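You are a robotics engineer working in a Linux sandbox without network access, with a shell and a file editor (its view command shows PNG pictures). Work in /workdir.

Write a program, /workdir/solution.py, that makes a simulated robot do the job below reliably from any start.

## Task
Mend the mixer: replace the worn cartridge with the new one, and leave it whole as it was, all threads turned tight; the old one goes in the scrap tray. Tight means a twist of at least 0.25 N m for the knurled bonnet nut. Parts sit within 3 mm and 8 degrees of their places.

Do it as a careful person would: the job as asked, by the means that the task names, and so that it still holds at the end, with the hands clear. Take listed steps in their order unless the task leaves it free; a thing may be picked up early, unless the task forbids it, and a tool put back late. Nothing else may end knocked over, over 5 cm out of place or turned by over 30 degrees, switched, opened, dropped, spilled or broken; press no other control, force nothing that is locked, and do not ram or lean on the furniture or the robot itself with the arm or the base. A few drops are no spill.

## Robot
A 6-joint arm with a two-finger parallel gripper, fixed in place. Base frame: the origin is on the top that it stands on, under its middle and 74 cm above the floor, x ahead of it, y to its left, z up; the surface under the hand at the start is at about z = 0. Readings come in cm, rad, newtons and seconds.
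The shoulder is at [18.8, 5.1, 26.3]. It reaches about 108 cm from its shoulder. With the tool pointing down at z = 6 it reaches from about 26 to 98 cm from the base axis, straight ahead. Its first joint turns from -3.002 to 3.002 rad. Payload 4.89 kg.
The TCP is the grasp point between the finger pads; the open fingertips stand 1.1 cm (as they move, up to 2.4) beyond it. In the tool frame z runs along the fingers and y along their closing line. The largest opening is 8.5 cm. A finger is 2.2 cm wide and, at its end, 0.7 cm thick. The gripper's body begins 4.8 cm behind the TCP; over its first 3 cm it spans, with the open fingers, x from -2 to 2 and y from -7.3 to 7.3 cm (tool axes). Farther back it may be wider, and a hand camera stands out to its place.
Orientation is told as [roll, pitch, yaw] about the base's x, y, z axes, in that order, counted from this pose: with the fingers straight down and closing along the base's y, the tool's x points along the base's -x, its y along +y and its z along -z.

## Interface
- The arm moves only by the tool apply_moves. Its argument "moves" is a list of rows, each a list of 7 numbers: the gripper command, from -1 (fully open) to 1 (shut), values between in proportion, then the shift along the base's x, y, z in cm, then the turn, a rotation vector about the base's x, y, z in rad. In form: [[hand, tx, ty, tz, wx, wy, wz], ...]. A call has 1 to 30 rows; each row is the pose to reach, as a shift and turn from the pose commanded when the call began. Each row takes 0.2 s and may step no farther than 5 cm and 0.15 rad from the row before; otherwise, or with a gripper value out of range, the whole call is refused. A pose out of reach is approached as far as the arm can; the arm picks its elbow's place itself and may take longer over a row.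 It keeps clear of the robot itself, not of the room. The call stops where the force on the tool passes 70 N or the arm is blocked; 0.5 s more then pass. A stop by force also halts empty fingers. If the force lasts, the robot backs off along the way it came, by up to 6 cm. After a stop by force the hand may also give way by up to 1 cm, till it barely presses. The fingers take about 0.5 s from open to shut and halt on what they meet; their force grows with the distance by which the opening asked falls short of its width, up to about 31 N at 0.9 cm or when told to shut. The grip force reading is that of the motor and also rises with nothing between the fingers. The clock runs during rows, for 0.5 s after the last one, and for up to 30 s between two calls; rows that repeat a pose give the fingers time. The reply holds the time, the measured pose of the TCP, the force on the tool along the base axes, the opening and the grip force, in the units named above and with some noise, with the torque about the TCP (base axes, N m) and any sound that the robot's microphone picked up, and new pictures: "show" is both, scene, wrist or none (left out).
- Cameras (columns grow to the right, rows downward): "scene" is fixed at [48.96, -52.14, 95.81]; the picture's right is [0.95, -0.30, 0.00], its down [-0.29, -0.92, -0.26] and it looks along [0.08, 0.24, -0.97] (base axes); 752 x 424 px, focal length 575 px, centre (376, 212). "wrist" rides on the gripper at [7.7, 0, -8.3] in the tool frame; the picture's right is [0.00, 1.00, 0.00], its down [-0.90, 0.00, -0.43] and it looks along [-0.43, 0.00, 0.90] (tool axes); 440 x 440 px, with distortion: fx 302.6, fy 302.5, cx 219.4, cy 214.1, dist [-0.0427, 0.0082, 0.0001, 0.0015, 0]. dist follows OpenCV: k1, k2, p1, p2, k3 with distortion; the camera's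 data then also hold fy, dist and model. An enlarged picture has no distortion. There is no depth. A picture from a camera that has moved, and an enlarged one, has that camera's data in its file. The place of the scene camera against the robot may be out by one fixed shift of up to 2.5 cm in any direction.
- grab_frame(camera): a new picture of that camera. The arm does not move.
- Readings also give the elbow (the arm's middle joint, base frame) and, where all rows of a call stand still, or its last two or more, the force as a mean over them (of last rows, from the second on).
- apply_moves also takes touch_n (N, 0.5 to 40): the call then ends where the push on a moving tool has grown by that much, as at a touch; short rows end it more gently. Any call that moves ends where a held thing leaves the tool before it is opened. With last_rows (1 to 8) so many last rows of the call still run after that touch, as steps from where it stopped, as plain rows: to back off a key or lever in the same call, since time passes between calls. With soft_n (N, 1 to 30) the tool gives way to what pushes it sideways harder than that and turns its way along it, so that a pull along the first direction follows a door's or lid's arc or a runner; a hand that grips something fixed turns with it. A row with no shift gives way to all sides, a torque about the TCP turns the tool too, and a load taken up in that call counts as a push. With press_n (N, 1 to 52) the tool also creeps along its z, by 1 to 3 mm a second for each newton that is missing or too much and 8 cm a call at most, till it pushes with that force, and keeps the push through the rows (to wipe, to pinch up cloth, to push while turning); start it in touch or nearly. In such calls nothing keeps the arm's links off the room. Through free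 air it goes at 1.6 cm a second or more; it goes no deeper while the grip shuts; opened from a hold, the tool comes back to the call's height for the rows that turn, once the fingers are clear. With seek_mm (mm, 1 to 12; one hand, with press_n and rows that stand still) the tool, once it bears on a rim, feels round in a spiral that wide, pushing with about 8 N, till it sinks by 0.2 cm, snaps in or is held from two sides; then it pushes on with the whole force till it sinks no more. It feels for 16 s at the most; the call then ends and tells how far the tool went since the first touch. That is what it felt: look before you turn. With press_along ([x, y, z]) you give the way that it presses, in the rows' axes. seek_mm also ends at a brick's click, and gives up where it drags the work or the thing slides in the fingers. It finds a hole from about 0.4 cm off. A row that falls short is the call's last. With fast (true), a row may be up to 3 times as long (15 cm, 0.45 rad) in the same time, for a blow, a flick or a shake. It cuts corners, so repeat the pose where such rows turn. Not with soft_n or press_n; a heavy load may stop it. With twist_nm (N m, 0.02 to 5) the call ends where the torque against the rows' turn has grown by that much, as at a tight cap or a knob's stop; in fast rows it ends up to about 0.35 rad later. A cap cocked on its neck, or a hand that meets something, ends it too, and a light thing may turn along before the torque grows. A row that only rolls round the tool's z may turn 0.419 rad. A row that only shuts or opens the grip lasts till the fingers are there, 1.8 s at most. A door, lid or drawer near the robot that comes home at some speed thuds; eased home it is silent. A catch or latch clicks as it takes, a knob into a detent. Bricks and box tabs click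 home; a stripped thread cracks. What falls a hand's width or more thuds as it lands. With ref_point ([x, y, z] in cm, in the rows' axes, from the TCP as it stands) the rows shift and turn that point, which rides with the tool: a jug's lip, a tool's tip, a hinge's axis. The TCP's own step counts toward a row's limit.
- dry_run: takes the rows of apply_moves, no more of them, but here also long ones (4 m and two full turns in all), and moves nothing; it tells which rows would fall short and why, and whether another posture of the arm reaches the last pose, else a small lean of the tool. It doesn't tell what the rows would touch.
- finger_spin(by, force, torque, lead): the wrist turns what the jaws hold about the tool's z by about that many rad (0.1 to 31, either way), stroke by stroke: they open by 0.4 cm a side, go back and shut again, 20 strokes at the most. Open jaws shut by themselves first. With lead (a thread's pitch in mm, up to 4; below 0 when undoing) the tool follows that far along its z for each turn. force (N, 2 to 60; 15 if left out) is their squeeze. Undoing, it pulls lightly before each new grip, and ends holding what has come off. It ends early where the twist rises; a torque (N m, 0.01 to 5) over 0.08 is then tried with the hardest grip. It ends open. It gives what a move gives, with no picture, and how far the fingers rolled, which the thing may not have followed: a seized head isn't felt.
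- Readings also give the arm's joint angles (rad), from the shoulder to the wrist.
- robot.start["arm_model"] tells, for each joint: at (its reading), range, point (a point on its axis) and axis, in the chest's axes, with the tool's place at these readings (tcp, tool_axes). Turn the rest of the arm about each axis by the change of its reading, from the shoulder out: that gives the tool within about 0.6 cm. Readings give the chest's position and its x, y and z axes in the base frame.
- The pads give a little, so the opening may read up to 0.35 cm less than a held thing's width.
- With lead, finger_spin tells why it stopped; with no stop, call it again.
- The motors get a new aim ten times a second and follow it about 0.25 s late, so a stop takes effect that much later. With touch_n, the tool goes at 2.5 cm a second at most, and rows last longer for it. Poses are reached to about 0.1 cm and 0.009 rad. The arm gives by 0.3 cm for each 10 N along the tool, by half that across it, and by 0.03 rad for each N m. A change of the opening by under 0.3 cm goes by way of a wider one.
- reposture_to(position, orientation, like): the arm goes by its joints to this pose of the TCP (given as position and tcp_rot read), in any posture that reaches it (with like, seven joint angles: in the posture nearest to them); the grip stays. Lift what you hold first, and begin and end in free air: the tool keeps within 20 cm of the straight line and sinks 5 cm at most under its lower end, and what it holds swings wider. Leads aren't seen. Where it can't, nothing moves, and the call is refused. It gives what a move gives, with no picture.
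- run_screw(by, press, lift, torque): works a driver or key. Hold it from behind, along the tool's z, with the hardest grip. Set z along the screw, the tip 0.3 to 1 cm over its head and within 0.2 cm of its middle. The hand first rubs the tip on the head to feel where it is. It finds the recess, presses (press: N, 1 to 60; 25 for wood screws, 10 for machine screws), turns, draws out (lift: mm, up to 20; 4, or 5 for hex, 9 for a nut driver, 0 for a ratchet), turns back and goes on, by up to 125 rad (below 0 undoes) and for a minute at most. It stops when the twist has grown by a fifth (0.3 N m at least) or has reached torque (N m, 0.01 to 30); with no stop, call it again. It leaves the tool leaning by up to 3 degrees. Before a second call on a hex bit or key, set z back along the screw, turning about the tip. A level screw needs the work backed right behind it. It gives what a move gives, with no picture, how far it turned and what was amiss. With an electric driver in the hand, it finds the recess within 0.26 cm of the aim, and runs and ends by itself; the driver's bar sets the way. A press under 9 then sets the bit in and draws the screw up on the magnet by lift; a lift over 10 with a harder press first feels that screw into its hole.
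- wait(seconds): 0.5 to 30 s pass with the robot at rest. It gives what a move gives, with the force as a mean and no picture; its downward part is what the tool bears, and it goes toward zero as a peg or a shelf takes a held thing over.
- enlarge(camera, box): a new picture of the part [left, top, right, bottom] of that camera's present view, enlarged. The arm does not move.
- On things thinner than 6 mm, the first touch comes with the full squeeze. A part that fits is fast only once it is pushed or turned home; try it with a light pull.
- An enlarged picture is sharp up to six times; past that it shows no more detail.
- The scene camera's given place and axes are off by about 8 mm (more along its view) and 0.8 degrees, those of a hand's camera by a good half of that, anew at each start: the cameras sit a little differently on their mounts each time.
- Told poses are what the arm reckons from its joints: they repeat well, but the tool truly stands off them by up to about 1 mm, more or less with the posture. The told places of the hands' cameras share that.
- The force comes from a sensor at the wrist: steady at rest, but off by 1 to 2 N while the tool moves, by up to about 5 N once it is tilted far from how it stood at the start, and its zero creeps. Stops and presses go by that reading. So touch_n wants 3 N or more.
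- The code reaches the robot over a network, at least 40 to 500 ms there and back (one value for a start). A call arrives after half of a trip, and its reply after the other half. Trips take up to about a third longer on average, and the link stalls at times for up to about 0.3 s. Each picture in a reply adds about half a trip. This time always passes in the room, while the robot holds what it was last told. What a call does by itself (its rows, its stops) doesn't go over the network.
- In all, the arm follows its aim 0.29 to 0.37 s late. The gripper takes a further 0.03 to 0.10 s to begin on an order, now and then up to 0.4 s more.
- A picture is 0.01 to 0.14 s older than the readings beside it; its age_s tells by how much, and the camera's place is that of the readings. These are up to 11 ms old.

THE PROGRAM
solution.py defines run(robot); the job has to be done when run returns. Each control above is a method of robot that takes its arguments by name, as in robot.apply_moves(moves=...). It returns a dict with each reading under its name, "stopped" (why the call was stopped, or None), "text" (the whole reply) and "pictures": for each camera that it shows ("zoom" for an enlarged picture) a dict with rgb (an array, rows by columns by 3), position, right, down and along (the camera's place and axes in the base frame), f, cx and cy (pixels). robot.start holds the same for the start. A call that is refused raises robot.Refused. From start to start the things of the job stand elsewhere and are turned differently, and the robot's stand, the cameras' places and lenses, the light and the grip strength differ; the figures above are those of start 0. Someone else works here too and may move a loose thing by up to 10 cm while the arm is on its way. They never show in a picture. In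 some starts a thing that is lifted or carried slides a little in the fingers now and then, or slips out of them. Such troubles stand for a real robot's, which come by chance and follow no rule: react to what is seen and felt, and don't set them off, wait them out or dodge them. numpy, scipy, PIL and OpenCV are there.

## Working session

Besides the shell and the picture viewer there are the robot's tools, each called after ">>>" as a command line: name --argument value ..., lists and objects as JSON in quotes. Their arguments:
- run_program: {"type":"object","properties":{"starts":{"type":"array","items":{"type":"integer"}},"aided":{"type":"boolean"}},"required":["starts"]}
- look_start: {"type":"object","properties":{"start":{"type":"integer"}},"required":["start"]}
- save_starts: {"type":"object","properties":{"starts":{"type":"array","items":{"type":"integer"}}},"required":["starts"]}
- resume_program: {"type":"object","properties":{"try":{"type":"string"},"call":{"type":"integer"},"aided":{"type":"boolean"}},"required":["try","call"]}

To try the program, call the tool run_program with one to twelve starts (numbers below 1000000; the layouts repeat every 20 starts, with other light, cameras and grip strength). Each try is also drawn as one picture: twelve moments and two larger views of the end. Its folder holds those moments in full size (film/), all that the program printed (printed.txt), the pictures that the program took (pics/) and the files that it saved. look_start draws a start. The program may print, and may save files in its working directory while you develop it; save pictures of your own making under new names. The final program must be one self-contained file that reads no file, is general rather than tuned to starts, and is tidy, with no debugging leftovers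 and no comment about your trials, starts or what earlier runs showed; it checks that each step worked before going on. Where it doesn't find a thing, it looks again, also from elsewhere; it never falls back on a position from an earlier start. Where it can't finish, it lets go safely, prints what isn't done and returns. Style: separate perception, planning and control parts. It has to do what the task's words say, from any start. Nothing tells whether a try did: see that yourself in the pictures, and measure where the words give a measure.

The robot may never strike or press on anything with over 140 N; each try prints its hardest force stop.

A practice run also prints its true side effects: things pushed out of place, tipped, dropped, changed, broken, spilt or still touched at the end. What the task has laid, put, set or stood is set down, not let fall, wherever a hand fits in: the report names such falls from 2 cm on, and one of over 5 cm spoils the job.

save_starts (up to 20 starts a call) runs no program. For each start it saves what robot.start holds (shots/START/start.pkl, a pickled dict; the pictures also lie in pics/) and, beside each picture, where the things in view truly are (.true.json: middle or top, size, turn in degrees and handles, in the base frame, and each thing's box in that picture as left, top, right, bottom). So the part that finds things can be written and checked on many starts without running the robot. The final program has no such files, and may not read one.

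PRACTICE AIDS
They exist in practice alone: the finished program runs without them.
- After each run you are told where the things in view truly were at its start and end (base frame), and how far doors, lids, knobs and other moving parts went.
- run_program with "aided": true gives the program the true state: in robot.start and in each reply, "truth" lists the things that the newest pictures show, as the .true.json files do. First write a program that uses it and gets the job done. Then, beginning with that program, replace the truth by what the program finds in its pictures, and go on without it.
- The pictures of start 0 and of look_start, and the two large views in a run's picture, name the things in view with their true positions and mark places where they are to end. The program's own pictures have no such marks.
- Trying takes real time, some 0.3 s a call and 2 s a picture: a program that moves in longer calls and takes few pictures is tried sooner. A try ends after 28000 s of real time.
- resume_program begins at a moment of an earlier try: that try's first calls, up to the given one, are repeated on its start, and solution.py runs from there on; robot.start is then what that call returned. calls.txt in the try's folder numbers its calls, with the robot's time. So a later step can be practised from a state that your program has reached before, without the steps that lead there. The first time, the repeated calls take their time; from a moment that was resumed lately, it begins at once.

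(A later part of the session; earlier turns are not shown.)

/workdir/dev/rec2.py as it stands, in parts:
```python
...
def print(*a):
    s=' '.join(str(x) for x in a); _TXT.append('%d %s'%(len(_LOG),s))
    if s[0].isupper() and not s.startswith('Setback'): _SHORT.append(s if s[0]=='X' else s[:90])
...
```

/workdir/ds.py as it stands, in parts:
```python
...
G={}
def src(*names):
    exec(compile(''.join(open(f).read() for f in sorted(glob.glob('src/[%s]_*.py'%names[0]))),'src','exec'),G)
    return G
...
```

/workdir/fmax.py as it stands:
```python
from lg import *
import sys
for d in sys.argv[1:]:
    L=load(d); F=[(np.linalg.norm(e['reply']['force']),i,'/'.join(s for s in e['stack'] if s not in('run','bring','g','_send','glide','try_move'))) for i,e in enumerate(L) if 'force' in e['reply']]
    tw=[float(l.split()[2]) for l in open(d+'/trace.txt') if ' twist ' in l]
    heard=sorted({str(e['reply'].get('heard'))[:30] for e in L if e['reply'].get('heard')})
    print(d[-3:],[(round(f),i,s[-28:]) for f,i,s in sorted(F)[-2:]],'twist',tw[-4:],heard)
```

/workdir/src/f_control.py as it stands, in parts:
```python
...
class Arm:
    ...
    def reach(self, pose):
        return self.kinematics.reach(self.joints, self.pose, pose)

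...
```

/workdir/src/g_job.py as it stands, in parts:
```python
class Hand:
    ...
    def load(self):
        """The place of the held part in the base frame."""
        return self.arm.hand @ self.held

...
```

>>> save_starts --starts '[1000,1001,1002,1003,1004,1005,1006,1007,1008,1009,1010,1011,1012,1013,1014,1015,1016,1017,1018,1019]'

```text
shots/1000: start.pkl, pics/000_scene.true.json, pics/000_wrist.true.json
shots/1001: start.pkl, pics/000_scene.true.json, pics/000_wrist.true.json
shots/1002: start.pkl, pics/000_scene.true.json, pics/000_wrist.true.json
shots/1003: start.pkl, pics/000_scene.true.json, pics/000_wrist.true.json
shots/1004: start.pkl, pics/000_scene.true.json, pics/000_wrist.true.json
shots/1005: start.pkl, pics/000_scene.true.json, pics/000_wrist.true.json
shots/1006: start.pkl, pics/000_scene.true.json, pics/000_wrist.true.json
shots/1007: start.pkl, pics/000_scene.true.json, pics/000_wrist.true.json
shots/1008: start.pkl, pics/000_scene.true.json, pics/000_wrist.true.json
shots/1009: start.pkl, pics/000_scene.true.json, pics/000_wrist.true.json
shots/1010: start.pkl, pics/000_scene.true.json, pics/000_wrist.true.json
shots/1011: start.pkl, pics/000_scene.true.json, pics/000_wrist.true.json
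shots/1012: start.pkl, pics/000_scene.true.json, pics/000_wrist.true.json
shots/1013: start.pkl, pics/000_scene.true.json, pics/000_wrist.true.json
shots/1014: start.pkl, pics/000_scene.true.json, pics/000_wrist.true.json
shots/1015: start.pkl, pics/000_scene.true.json, pics/000_wrist.true.json
shots/1016: start.pkl, pics/000_scene.true.json, pics/000_wrist.true.json
shots/1017: start.pkl, pics/000_scene.true.json, pics/000_wrist.true.json
shots/1018: start.pkl, pics/000_scene.true.json, pics/000_wrist.true.json
shots/1019: start.pkl, pics/000_scene.true.json, pics/000_wrist.true.json
```

>>> save_starts --starts '[1020,1021,1022,1023,1024,1025,1026,1027,1028,1029,1030,1031,1032,1033,1034,1035,1036,1037,1038,1039]'

```text
shots/1020: start.pkl, pics/000_scene.true.json, pics/000_wrist.true.json
shots/1021: start.pkl, pics/000_scene.true.json, pics/000_wrist.true.json
shots/1022: start.pkl, pics/000_scene.true.json, pics/000_wrist.true.json
shots/1023: start.pkl, pics/000_scene.true.json, pics/000_wrist.true.json
shots/1024: start.pkl, pics/000_scene.true.json, pics/000_wrist.true.json
shots/1025: start.pkl, pics/000_scene.true.json, pics/000_wrist.true.json
shots/1026: start.pkl, pics/000_scene.true.json, pics/000_wrist.true.json
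shots/1027: start.pkl, pics/000_scene.true.json, pics/000_wrist.true.json
shots/1028: start.pkl, pics/000_scene.true.json, pics/000_wrist.true.json
shots/1029: start.pkl, pics/000_scene.true.json, pics/000_wrist.true.json
shots/1030: start.pkl, pics/000_scene.true.json, pics/000_wrist.true.json
shots/1031: start.pkl, pics/000_scene.true.json, pics/000_wrist.true.json
shots/1032: start.pkl, pics/000_scene.true.json, pics/000_wrist.true.json
shots/1033: start.pkl, pics/000_scene.true.json, pics/000_wrist.true.json
shots/1034: start.pkl, pics/000_scene.true.json, pics/000_wrist.true.json
shots/1035: start.pkl, pics/000_scene.true.json, pics/000_wrist.true.json
shots/1036: start.pkl, pics/000_scene.true.json, pics/000_wrist.true.json
shots/1037: start.pkl, pics/000_scene.true.json, pics/000_wrist.true.json
shots/1038: start.pkl, pics/000_scene.true.json, pics/000_wrist.true.json
shots/1039: start.pkl, pics/000_scene.true.json, pics/000_wrist.true.json
```

>>> save_starts --starts '[1040,1041,1042,1043,1044,1045,1046,1047,1048,1049,1050,1051,1052,1053,1054,1055,1056,1057,1058,1059]'

```text
shots/1040: start.pkl, pics/000_scene.true.json, pics/000_wrist.true.json
shots/1041: start.pkl, pics/000_scene.true.json, pics/000_wrist.true.json
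shots/1042: start.pkl, pics/000_scene.true.json, pics/000_wrist.true.json
shots/1043: start.pkl, pics/000_scene.true.json, pics/000_wrist.true.json
shots/1044: start.pkl, pics/000_scene.true.json, pics/000_wrist.true.json
shots/1045: start.pkl, pics/000_scene.true.json, pics/000_wrist.true.json
shots/1046: start.pkl, pics/000_scene.true.json, pics/000_wrist.true.json
shots/1047: start.pkl, pics/000_scene.true.json, pics/000_wrist.true.json
shots/1048: start.pkl, pics/000_scene.true.json, pics/000_wrist.true.json
shots/1049: start.pkl, pics/000_scene.true.json, pics/000_wrist.true.json
shots/1050: start.pkl, pics/000_scene.true.json, pics/000_wrist.true.json
shots/1051: start.pkl, pics/000_scene.true.json, pics/000_wrist.true.json
shots/1052: start.pkl, pics/000_scene.true.json, pics/000_wrist.true.json
shots/1053: start.pkl, pics/000_scene.true.json, pics/000_wrist.true.json
shots/1054: start.pkl, pics/000_scene.true.json, pics/000_wrist.true.json
shots/1055: start.pkl, pics/000_scene.true.json, pics/000_wrist.true.json
shots/1056: start.pkl, pics/000_scene.true.json, pics/000_wrist.true.json
shots/1057: start.pkl, pics/000_scene.true.json, pics/000_wrist.true.json
shots/1058: start.pkl, pics/000_scene.true.json, pics/000_wrist.true.json
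shots/1059: start.pkl, pics/000_scene.true.json, pics/000_wrist.true.json
```

>>> save_starts --starts '[1061,1063,1081,1083,1101,1103,1121,1123,1141,1143,1161,1163,1181,1183,1201,1203,1221,1223,1241,1243]'

```text
shots/1061: start.pkl, pics/000_scene.true.json, pics/000_wrist.true.json
shots/1063: start.pkl, pics/000_scene.true.json, pics/000_wrist.true.json
shots/1081: start.pkl, pics/000_scene.true.json, pics/000_wrist.true.json
shots/1083: start.pkl, pics/000_scene.true.json, pics/000_wrist.true.json
shots/1101: start.pkl, pics/000_scene.true.json, pics/000_wrist.true.json
shots/1103: start.pkl, pics/000_scene.true.json, pics/000_wrist.true.json
shots/1121: start.pkl, pics/000_scene.true.json, pics/000_wrist.true.json
shots/1123: start.pkl, pics/000_scene.true.json, pics/000_wrist.true.json
shots/1141: start.pkl, pics/000_scene.true.json, pics/000_wrist.true.json
shots/1143: start.pkl, pics/000_scene.true.json, pics/000_wrist.true.json
shots/1161: start.pkl, pics/000_scene.true.json, pics/000_wrist.true.json
shots/1163: start.pkl, pics/000_scene.true.json, pics/000_wrist.true.json
shots/1181: start.pkl, pics/000_scene.true.json, pics/000_wrist.true.json
shots/1183: start.pkl, pics/000_scene.true.json, pics/000_wrist.true.json
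shots/1201: start.pkl, pics/000_scene.true.json, pics/000_wrist.true.json
shots/1203: start.pkl, pics/000_scene.true.json, pics/000_wrist.true.json
shots/1221: start.pkl, pics/000_scene.true.json, pics/000_wrist.true.json
shots/1223: start.pkl, pics/000_scene.true.json, pics/000_wrist.true.json
shots/1241: start.pkl, pics/000_scene.true.json, pics/000_wrist.true.json
shots/1243: start.pkl, pics/000_scene.true.json, pics/000_wrist.true.json
```

```bash
cd /workdir && cat > tst.py <<'EOF'
from ds import *
import json
src('a-f')
class R:
    def __init__(s,st): s.start=st
rows=[]
for d in glob.glob('shots/*'):
    st=pickle.load(open(d+'/start.pkl','rb')); n=int(d[6:]); a=G['Arm'](R(st))
    T=[]
    for f in glob.glob(d+'/pics/*.true.json'):
        t=json.load(open(f)); t=t if isinstance(t,list) else next(v for v in t.values() if isinstance(v,list)); T+=[x['centre'] for x in t if 'dome' in x['name'] or 'mixer lever' in x['name']]
    sc,m,_=G['find_plate'](G['View'](st['pictures']['scene']),G['Grid']((35,0),75,.5),G['spread'](0,math.pi,.1))
    err=G['apart'](m,T[0]) if T and m is not None else -1
    ok=bool(T) and a.reach(G['Pose'](G['at'](T[0],33),a.pose.yaw)) is not None
    rows.append((n,st['position'],st['tcp_rot'],st['joint angles'],round(float(sc),2),round(err,1),ok))
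print(len(rows))
for name,key in (('j1 low',lambda r:r[3][0]),('j1 high',lambda r:-r[3][0]),('stretched',lambda r:r[3][3]),('folded',lambda r:-r[3][3]),('low',lambda r:r[1][2]),('turned',lambda r:-np.abs(r[2]).max())):
    print(name,[(r[0],[round(x) for x in r[1]],round(float(key(r)),2)) for r in sorted(rows,key=key)[:4]])
print('weak',[(r[0],*r[4:]) for r in rows if r[4]<0.06 or not 0<=r[5]<6 or not r[6]])
EOF
python tst.py
```

```text
122
j1 low [(1241, [-28, -72, 42], -2.18), (441, [-24, -74, 42], -2.13), (1181, [-21, -75, 42], -2.09), (1121, [-15, -76, 38], -2.01)]
j1 high [(1050, [58, 27, 35], -0.25), (8, [39, 20, 38], -0.2), (7, [49, 20, 39], -0.15), (1048, [52, 12, 34], 0.03)]
stretched [(1241, [-28, -72, 42], 0.43), (441, [-24, -74, 42], 0.46), (1181, [-21, -75, 42], 0.48), (1121, [-15, -76, 38], 0.71)]
folded [(16, [43, -4, 34], -2.11), (1203, [43, -10, 33], -2.11), (2, [33, -29, 32], -2.1), (6, [20, -38, 32], -2.08)]
low [(21, [-14, -76, 30], 29.54), (1027, [48, -27, 32], 31.65), (1055, [29, -45, 32], 31.76), (4, [21, -44, 32], 31.92)]
turned [(1029, [34, -47, 35], -0.01), (39, [53, -15, 33], -0.0), (2, [33, -29, 32], -0.0), (0, [33, -31, 37], -0.0)]
weak []
```

```bash
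cd /workdir && ls && cat build.sh && ls runs | tail -20 && diff <(cat v/final_061.py) solution.py | head -150
```

```text
build.sh
ck.py
cov.py
dev
ds.py
ed.py
fmax.py
lg.py
mkres.py
mont.py
pics
runs
shots
solution.py
src
start0
t.py
tcal.py
tdim.py
te.py
te2.py
th.py
thand.py
tl.py
tl2.py
tm.py
tp.py
tplate.py
tr.sh
tr2.py
trest.py
tsp.py
tst.py
v
#!/bin/bash
# build.sh dev [extra] | final
cd /workdir
if [ "$1" = final ]; then cat src/[a-g]_*.py | grep -v '#DEV' > solution.py
else cat src/[a-g]_*.py $2 dev/rec2.py > solution.py; fi
python -m py_compile solution.py && wc -l solution.py; rm -rf __pycache__
060_start434
060_start435
060_start436
060_start437
060_start438
060_start439
061_start440
061_start441
061_start442
061_start443
061_start444
061_start445
061_start446
061_start447
061_start448
061_start449
061_start450
061_start451
063_start441
064_start441
742a743
>     find_tray.dbg = best  #DEV
770a772
>             print("spot", part.name, spot.round(1), round(float(strength), 2), "e%.2f c%.2f" % (sighting.edges, sighting.colour))  #DEV
1425a1428
>         if "every row is in reach" not in reply["text"]: print("dry", pose.point.round(1), round(pose.yaw - self.pose.yaw, 2), round(pose.tilt, 2), reply["text"])  #DEV
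1440a1444,1453
>     def reposture(self, pose):
>         """Goes to the pose by the joints, on a way that the robot finds round itself. Tells whether it arrived."""
>         try:
>             self._read(self.robot.reposture_to(position=pose.point.tolist(), like=self.joints.tolist(),
>                                                orientation=[0.0, float(pose.tilt), float(wrap(pose.yaw))]))
>         except self.robot.Refused:
>             return False
>         self._adopt_measured(pose.yaw)
>         return not self.stopped
> 
1546a1560
>         dbg("held", self.part, sighting, [view], self.arm.hand)  #DEV
1578a1593
>             print("ventures", across.point.round(1))  #DEV
1608a1624
>         print("drag from", (self.arm.pose.point - first.point).round(2), round(first.tilt, 1))  #DEV
1610a1627
>         print("drag to", (self.arm.pose.point - last.point).round(2), self.arm.stopped)  #DEV
1642c1659,1660
<     return reached is not None and arm.glide(reached[0])
---
>     straight = reached is not None and arm.glide(reached[0])
>     return straight or (arm.reposture(pose.raised(5.0)) and arm.glide(pose))
1675a1694
>     print("mixer", mixer.origin.round(2), round(math.degrees(mixer.yaw), 1))  #DEV
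1738a1758
>         dbg("mixer", part, sighting, views)  #DEV
1750a1771
>         dbg("rest", part, sighting, views)  #DEV
1841a1863
>                 print("righting", round(math.degrees(place.slant)), grip.poses[0].point.round(1), np.degrees([grip.poses[0].yaw, grip.poses[0].tilt, grip.tilt_after]).round(), round(grip.width, 1))  #DEV
1864a1887
>             print("way out", (way_out.point - self.arm.pose.point).round(1))  #DEV
1892a1916
>             print("spot refused", pose.point.round(1))  #DEV
1944a1969
>             print("in", part.name, round(self.hand.load.origin[2] - landing, 2), self.arm.sounds)  #DEV
1974a2000
>             print("pull", round(self.arm.hand.origin[2] - before, 2))  #DEV
1998a2025
>             print("twist", round(self.arm.twist - zero, 2), self.arm.sounds)  #DEV
2030a2058
>     robot.fitter = fitter  #DEV
2042a2071,2110
> 
> 
> import pickle as _pickle, traceback as _tb, time as _time, builtins as _bi
> _LOG=[]; _TXT=[]; _SHORT=[]
> def print(*a):
>     s=' '.join(str(x) for x in a); _TXT.append('%d %s'%(len(_LOG),s))
>     if s[0].isupper() and not s.startswith('Setback'): _SHORT.append(s if s[0]=='X' else s[:90])
> def _tr(part,s):
>     for t in _LOG[-1]['reply'].get('truth') or []:
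>         if part.name in t['name'] and 'leaflet' not in t['name'] and (part is not NUT or 'bonnet' in t['name']):
>             d=np.linalg.norm(np.array(t['centre'])-s.place(part.middle))
>             return '' if d<.3 and abs(t.get('tilt',0)-math.degrees(s.place.slant))<4 else 'OFF %.1f true %s tilt %s'%(d,t['centre'],t.get('tilt'))
>     return '-'
> def dbg(kind,part,s,views,hand=None):
>     pl=s.place if hand is None else hand.inverse@s.place
>     print(kind,part.name[:5],pl.origin.round(2),'yaw %.1f sl %.1f e%.2f c%.2f'%(math.degrees(s.place.yaw),math.degrees(s.place.slant),s.edges,s.colour),'' if s.sure else 'UNSURE',_tr(part,s))
>     _LOG[-1].setdefault('dbg',[]).append(dict(kind=kind,part=part.name,origin=s.place.origin,axes=s.place.axes,edges=s.edges,colour=s.colour,n=len(views)))
> class _Rec:
>     def __init__(s, robot):
>         s._r=robot; s.start=robot.start; s.Refused=robot.Refused; s.tag=''; s.fitter=None; s._add('start',{},robot.start)
>     def _add(s,name,kw,r):
>         r2=dict(r); r2['pictures']={k:dict(v,rgb=cv2.imencode('.png',v['rgb'])[1]) for k,v in (r.get('pictures') or {}).items()}
>         st=[f.name for f in _tb.extract_stack()[:-2] if f.filename==_Rec.__init__.__code__.co_filename]
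>         _LOG.append(dict(name=name,kw=kw,reply=r2,tag=s.tag,stack=st,cpu=_time.process_time()))
>     def __getattr__(s,name):
>         f=getattr(s._r,name)
>         def g(**kw):
>             r=f(**kw); s._add(name,kw,r); return r
>         return g
> _run=run
> def run(robot):
>     rec=_Rec(robot)
>     try: _run(rec)
>     except Exception: print('X',_tb.format_exc()[-900:])
>     finally:
>         if rec.fitter:
>             b=rec.fitter.bench; e=rec.fitter.hand.eyes
>             _LOG[0]['state']=dict(M=b.mixer.origin,psi=b.mixer.yaw,mount=e.mount,cast=e.cast,other=b.other,known=b.known(None))
>         _pickle.dump(_LOG,open('log.pkl','wb')); open('trace.txt','w').write('\n'.join(_TXT)+'\n')
>         _bi.print(' '.join(_SHORT),'cpu %d'%_time.process_time())
```

>>> run_program --starts '[441,1241,1181,1121,1050,1203]'

```text
start 441: the program ran to its end; ended at 985 s after 449 calls; force stops 0; side effects: none; picture: runs/069_start441/film.png
truly, at the start (base frame, cm): new cartridge middle [23.0, -72.1, 3.3], turned 137.0 degrees; chrome dome middle [26.8, -51.0, 10.0], turned -35.0 degrees; mixer lever middle [24.9, -53.7, 12.8], turned -35.0 degrees; scrap tray top [31.8, -76.5, 0.4], turned -90.0 degrees
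truly, at the end (base frame, cm): chrome dome middle [26.8, -51.0, 10.0], turned -35.0 degrees; mixer lever middle [25.0, -53.7, 12.8], turned -34.0 degrees; worn cartridge middle [31.8, -76.6, 3.7], turned -6.0 degrees; scrap tray top [31.8, -76.5, 0.4], turned -90.0 degrees; mixer leaflet middle [53.5, -60.5, 13.3], turned -104.0 degrees; scrap tray middle [31.8, -76.5, 1.3], turned -90.0 degrees
The mixer is mended. cpu 104

start 1241: the program ran to its end; ended at 584 s after 327 calls; force stops 0; side effects: none; picture: runs/069_start1241/film.png
truly, at the start (base frame, cm): new cartridge middle [23.0, -72.1, 3.3], turned 137.0 degrees; chrome dome middle [26.8, -51.0, 10.0], turned -35.0 degrees; mixer lever middle [24.9, -53.7, 12.8], turned -35.0 degrees; scrap tray top [31.8, -76.5, 0.4], turned -90.0 degrees
truly, at the end (base frame, cm): chrome dome middle [26.8, -51.0, 10.0], turned -35.0 degrees; mixer lever middle [24.9, -53.7, 12.8], turned -35.0 degrees; worn cartridge middle [31.8, -76.6, 3.7], turned -5.0 degrees; scrap tray top [31.8, -76.5, 0.4], turned -90.0 degrees; mixer leaflet middle [53.5, -60.5, 13.3], turned -104.0 degrees; scrap tray middle [31.8, -76.5, 1.3], turned -90.0 degrees
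The mixer is mended. cpu 40

start 1181: the program ran to its end; ended at 659 s after 363 calls; force stops 0; side effects: none; picture: runs/069_start1181/film.png
truly, at the start (base frame, cm): new cartridge middle [23.0, -72.1, 3.3], turned 137.0 degrees; chrome dome middle [26.8, -51.0, 10.0], turned -35.0 degrees; mixer lever middle [24.9, -53.7, 12.8], turned -35.0 degrees; scrap tray top [31.8, -76.5, 0.4], turned -90.0 degrees
truly, at the end (base frame, cm): chrome dome middle [26.8, -51.0, 10.0], turned -35.0 degrees; mixer lever middle [24.9, -53.6, 12.8], turned -35.0 degrees; worn cartridge middle [31.9, -76.6, 3.7], turned -5.0 degrees; scrap tray top [31.8, -76.5, 0.4], turned -90.0 degrees; mixer leaflet middle [53.5, -60.5, 13.3], turned -104.0 degrees; scrap tray middle [31.8, -76.5, 1.3], turned -90.0 degrees
The mixer is mended. cpu 37

start 1121: the program ran to its end; ended at 726 s after 381 calls; force stops 0; side effects: none; picture: runs/069_start1121/film.png
truly, at the start (base frame, cm): new cartridge middle [23.0, -72.1, 3.3], turned 137.0 degrees; chrome dome middle [26.8, -51.0, 10.0], turned -35.0 degrees; mixer lever middle [24.9, -53.7, 12.8], turned -35.0 degrees; scrap tray top [31.8, -76.5, 0.4], turned -90.0 degrees
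truly, at the end (base frame, cm): chrome dome middle [26.8, -51.0, 10.0], turned -35.0 degrees; mixer lever middle [24.9, -53.7, 12.8], turned -35.0 degrees; worn cartridge middle [31.8, -76.5, 3.7], turned -5.0 degrees; scrap tray top [31.8, -76.5, 0.4], turned -90.0 degrees; mixer leaflet middle [53.5, -60.5, 13.3], turned -104.0 degrees; scrap tray middle [31.8, -76.5, 1.3], turned -90.0 degrees
The mixer is mended. cpu 51

start 1050: the program ran to its end; ended at 530 s after 330 calls; force stops 0; side effects: none; picture: runs/069_start1050/film.png
truly, at the start (base frame, cm): new cartridge middle [61.8, -34.1, 3.3], turned -119.0 degrees; chrome dome middle [55.0, -17.1, 10.0], turned 10.0 degrees; mixer lever middle [55.6, -20.3, 12.8], turned 10.0 degrees; scrap tray top [72.4, -27.2, 0.4], turned -113.0 degrees; fill valve leaflet middle [44.3, 33.0, 13.3], turned -45.0 degrees; black float middle [33.1, 21.1, 2.2], turned -45.0 degrees
truly, at the end (base frame, cm): chrome dome middle [55.0, -17.1, 10.0], turned 10.0 degrees; mixer lever middle [55.5, -20.3, 12.8], turned 10.0 degrees; worn cartridge middle [72.5, -27.2, 3.7], turned 10.0 degrees; scrap tray top [72.4, -27.2, 0.4], turned -113.0 degrees; mixer leaflet middle [81.6, -5.5, 13.3], turned -34.0 degrees; scrap tray middle [72.4, -27.2, 1.3], turned -113.0 degrees
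The mixer is mended. cpu 34

start 1203: the program ran to its end; ended at 593 s after 339 calls; force stops 0; side effects: none; picture: runs/069_start1203/film.png
truly, at the start (base frame, cm): new cartridge middle [10.0, -31.3, 3.3], turned -26.0 degrees; chrome dome middle [26.8, -36.0, 10.0], turned -35.0 degrees; mixer lever middle [24.9, -38.7, 12.8], turned -35.0 degrees; scrap tray top [38.4, -39.4, 0.4], turned 81.0 degrees; fill valve leaflet middle [54.7, 7.0, 13.3], turned -90.0 degrees; black float middle [38.3, 6.5, 2.2], turned -90.0 degrees; yellow lock ring middle [30.3, 5.5, 0.7], turned -90.0 degrees; scrap tray middle [38.4, -39.4, 1.3], turned 81.0 degrees
truly, at the end (base frame, cm): chrome dome middle [26.8, -36.0, 10.0], turned -35.0 degrees; mixer lever middle [24.9, -38.7, 12.8], turned -35.0 degrees; worn cartridge middle [38.4, -39.5, 3.7], turned 55.0 degrees; scrap tray middle [38.4, -39.4, 1.3], turned 81.0 degrees; mixer leaflet middle [57.0, -50.6, 13.3], turned -89.0 degrees
The mixer is mended. cpu 36
```

```bash
cd /workdir && cat tr.sh; ./tr.sh runs/069_*; python fmax.py runs/069_*; for d in runs/069_*; do echo $d; grep -c reposture $d/calls.txt; done
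```

```text
#!/bin/bash
for d in "$@"; do echo == $d; grep -vE ' (pull|twist|dry|spot [a-z ]*\[.* e0)' $d/trace.txt | grep -vE '^[0-9]+ (held|mixer|rest) .* c[01]\.[0-9]+ +-?$' | grep -vE ' in [a-z ]+ -?0\.[012]|mixer \[|rest .*UNSURE OFF ([4-9]|[0-9][0-9])\.' | sed 's/  */ /g; s/Setback with the //; s/out of the fingers//' | cut -c1-130 ; done
== runs/069_start1050
329 The mixer is mended.
== runs/069_start1121
114 held nut [0. 0.03 2.38] yaw 111.9 sl 0.3 e0.90 c0.34 UNSURE -
174 new cartridge: it slipped .
207 in new cartridge 2.82 []
248 in nut 0.35 []
249 held nut [ 0. -0.01 2.41] yaw 55.4 sl 0.2 e0.57 c0.70 UNSURE -
352 lever: it slipped .
380 The mixer is mended.
== runs/069_start1181
116 held nut [ 0. -0. 2.34] yaw 111.8 sl 0.2 e0.91 c0.38 UNSURE -
204 nut: the fingers shut to 3.2 cm and not to 4.6 cm.
211 rest nut [ 11. -52.23 2.3 ] yaw -78.0 sl 89.9 e0.11 c0.18 UNSURE -
362 The mixer is mended.
== runs/069_start1203
183 in new cartridge 2.89 []
338 The mixer is mended.
== runs/069_start1241
113 held nut [0. 0.01 2.39] yaw 111.9 sl 0.4 e0.88 c0.33 UNSURE -
177 in new cartridge 2.73 []
287 in dome 1.64 []
326 The mixer is mended.
== runs/069_start441
109 nut: it slipped .
134 held nut [0. 0.04 2.33] yaw 111.7 sl 0.1 e0.86 c0.38 UNSURE -
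200 in new cartridge 2.92 []
237 nut: it slipped .
243 mixer nut [ 26.8 -51.01 9.99] yaw -124.9 sl 0.0 e0.36 c0.31 UNSURE -
250 rest nut [ 29.29 -49. 2.3 ] yaw -14.6 sl 89.7 e0.37 c0.17 UNSURE -
265 righting 90 [ 11.2 -38.6 3.6] [161. -20. 50.] 4.6
432 in lever 1.65 []
436 in lever 0.66 []
440 in lever 0.37 []
448 The mixer is mended.
050 [(11, 74, 'fetch/take_off/unscrew'), (11, 94, 'fetch/take_off/unscrew')] twist [0.64, 0.53, 0.65, 0.58] ['pop', 'snap']
121 [(11, 74, 'fetch/take_off/unscrew'), (12, 84, 'fetch/take_off/unscrew')] twist [0.44, 0.47, 0.53, 0.58] ['pop', 'snap']
181 [(10, 76, 'fetch/take_off/unscrew'), (11, 86, 'fetch/take_off/unscrew')] twist [0.24, 0.41, 0.45, 0.48] ['pop', 'snap']
203 [(11, 75, 'fetch/take_off/unscrew'), (12, 85, 'fetch/take_off/unscrew')] twist [0.43, 0.61, 0.52, 0.62] ['pop', 'snap']
241 [(10, 93, 'fetch/take_off/unscrew'), (11, 83, 'fetch/take_off/unscrew')] twist [0.34, 0.47, 0.17, 0.44] ['pop', 'snap']
441 [(9, 96, 'fetch/take_off/unscrew'), (10, 86, 'fetch/take_off/unscrew')] twist [0.08, 0.44, 0.41, 0.58] ['pop', 'snap', 'thud']
runs/069_start1050
0
runs/069_start1121
0
runs/069_start1181
1
runs/069_start1203
0
runs/069_start1241
1
runs/069_start441
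1
```

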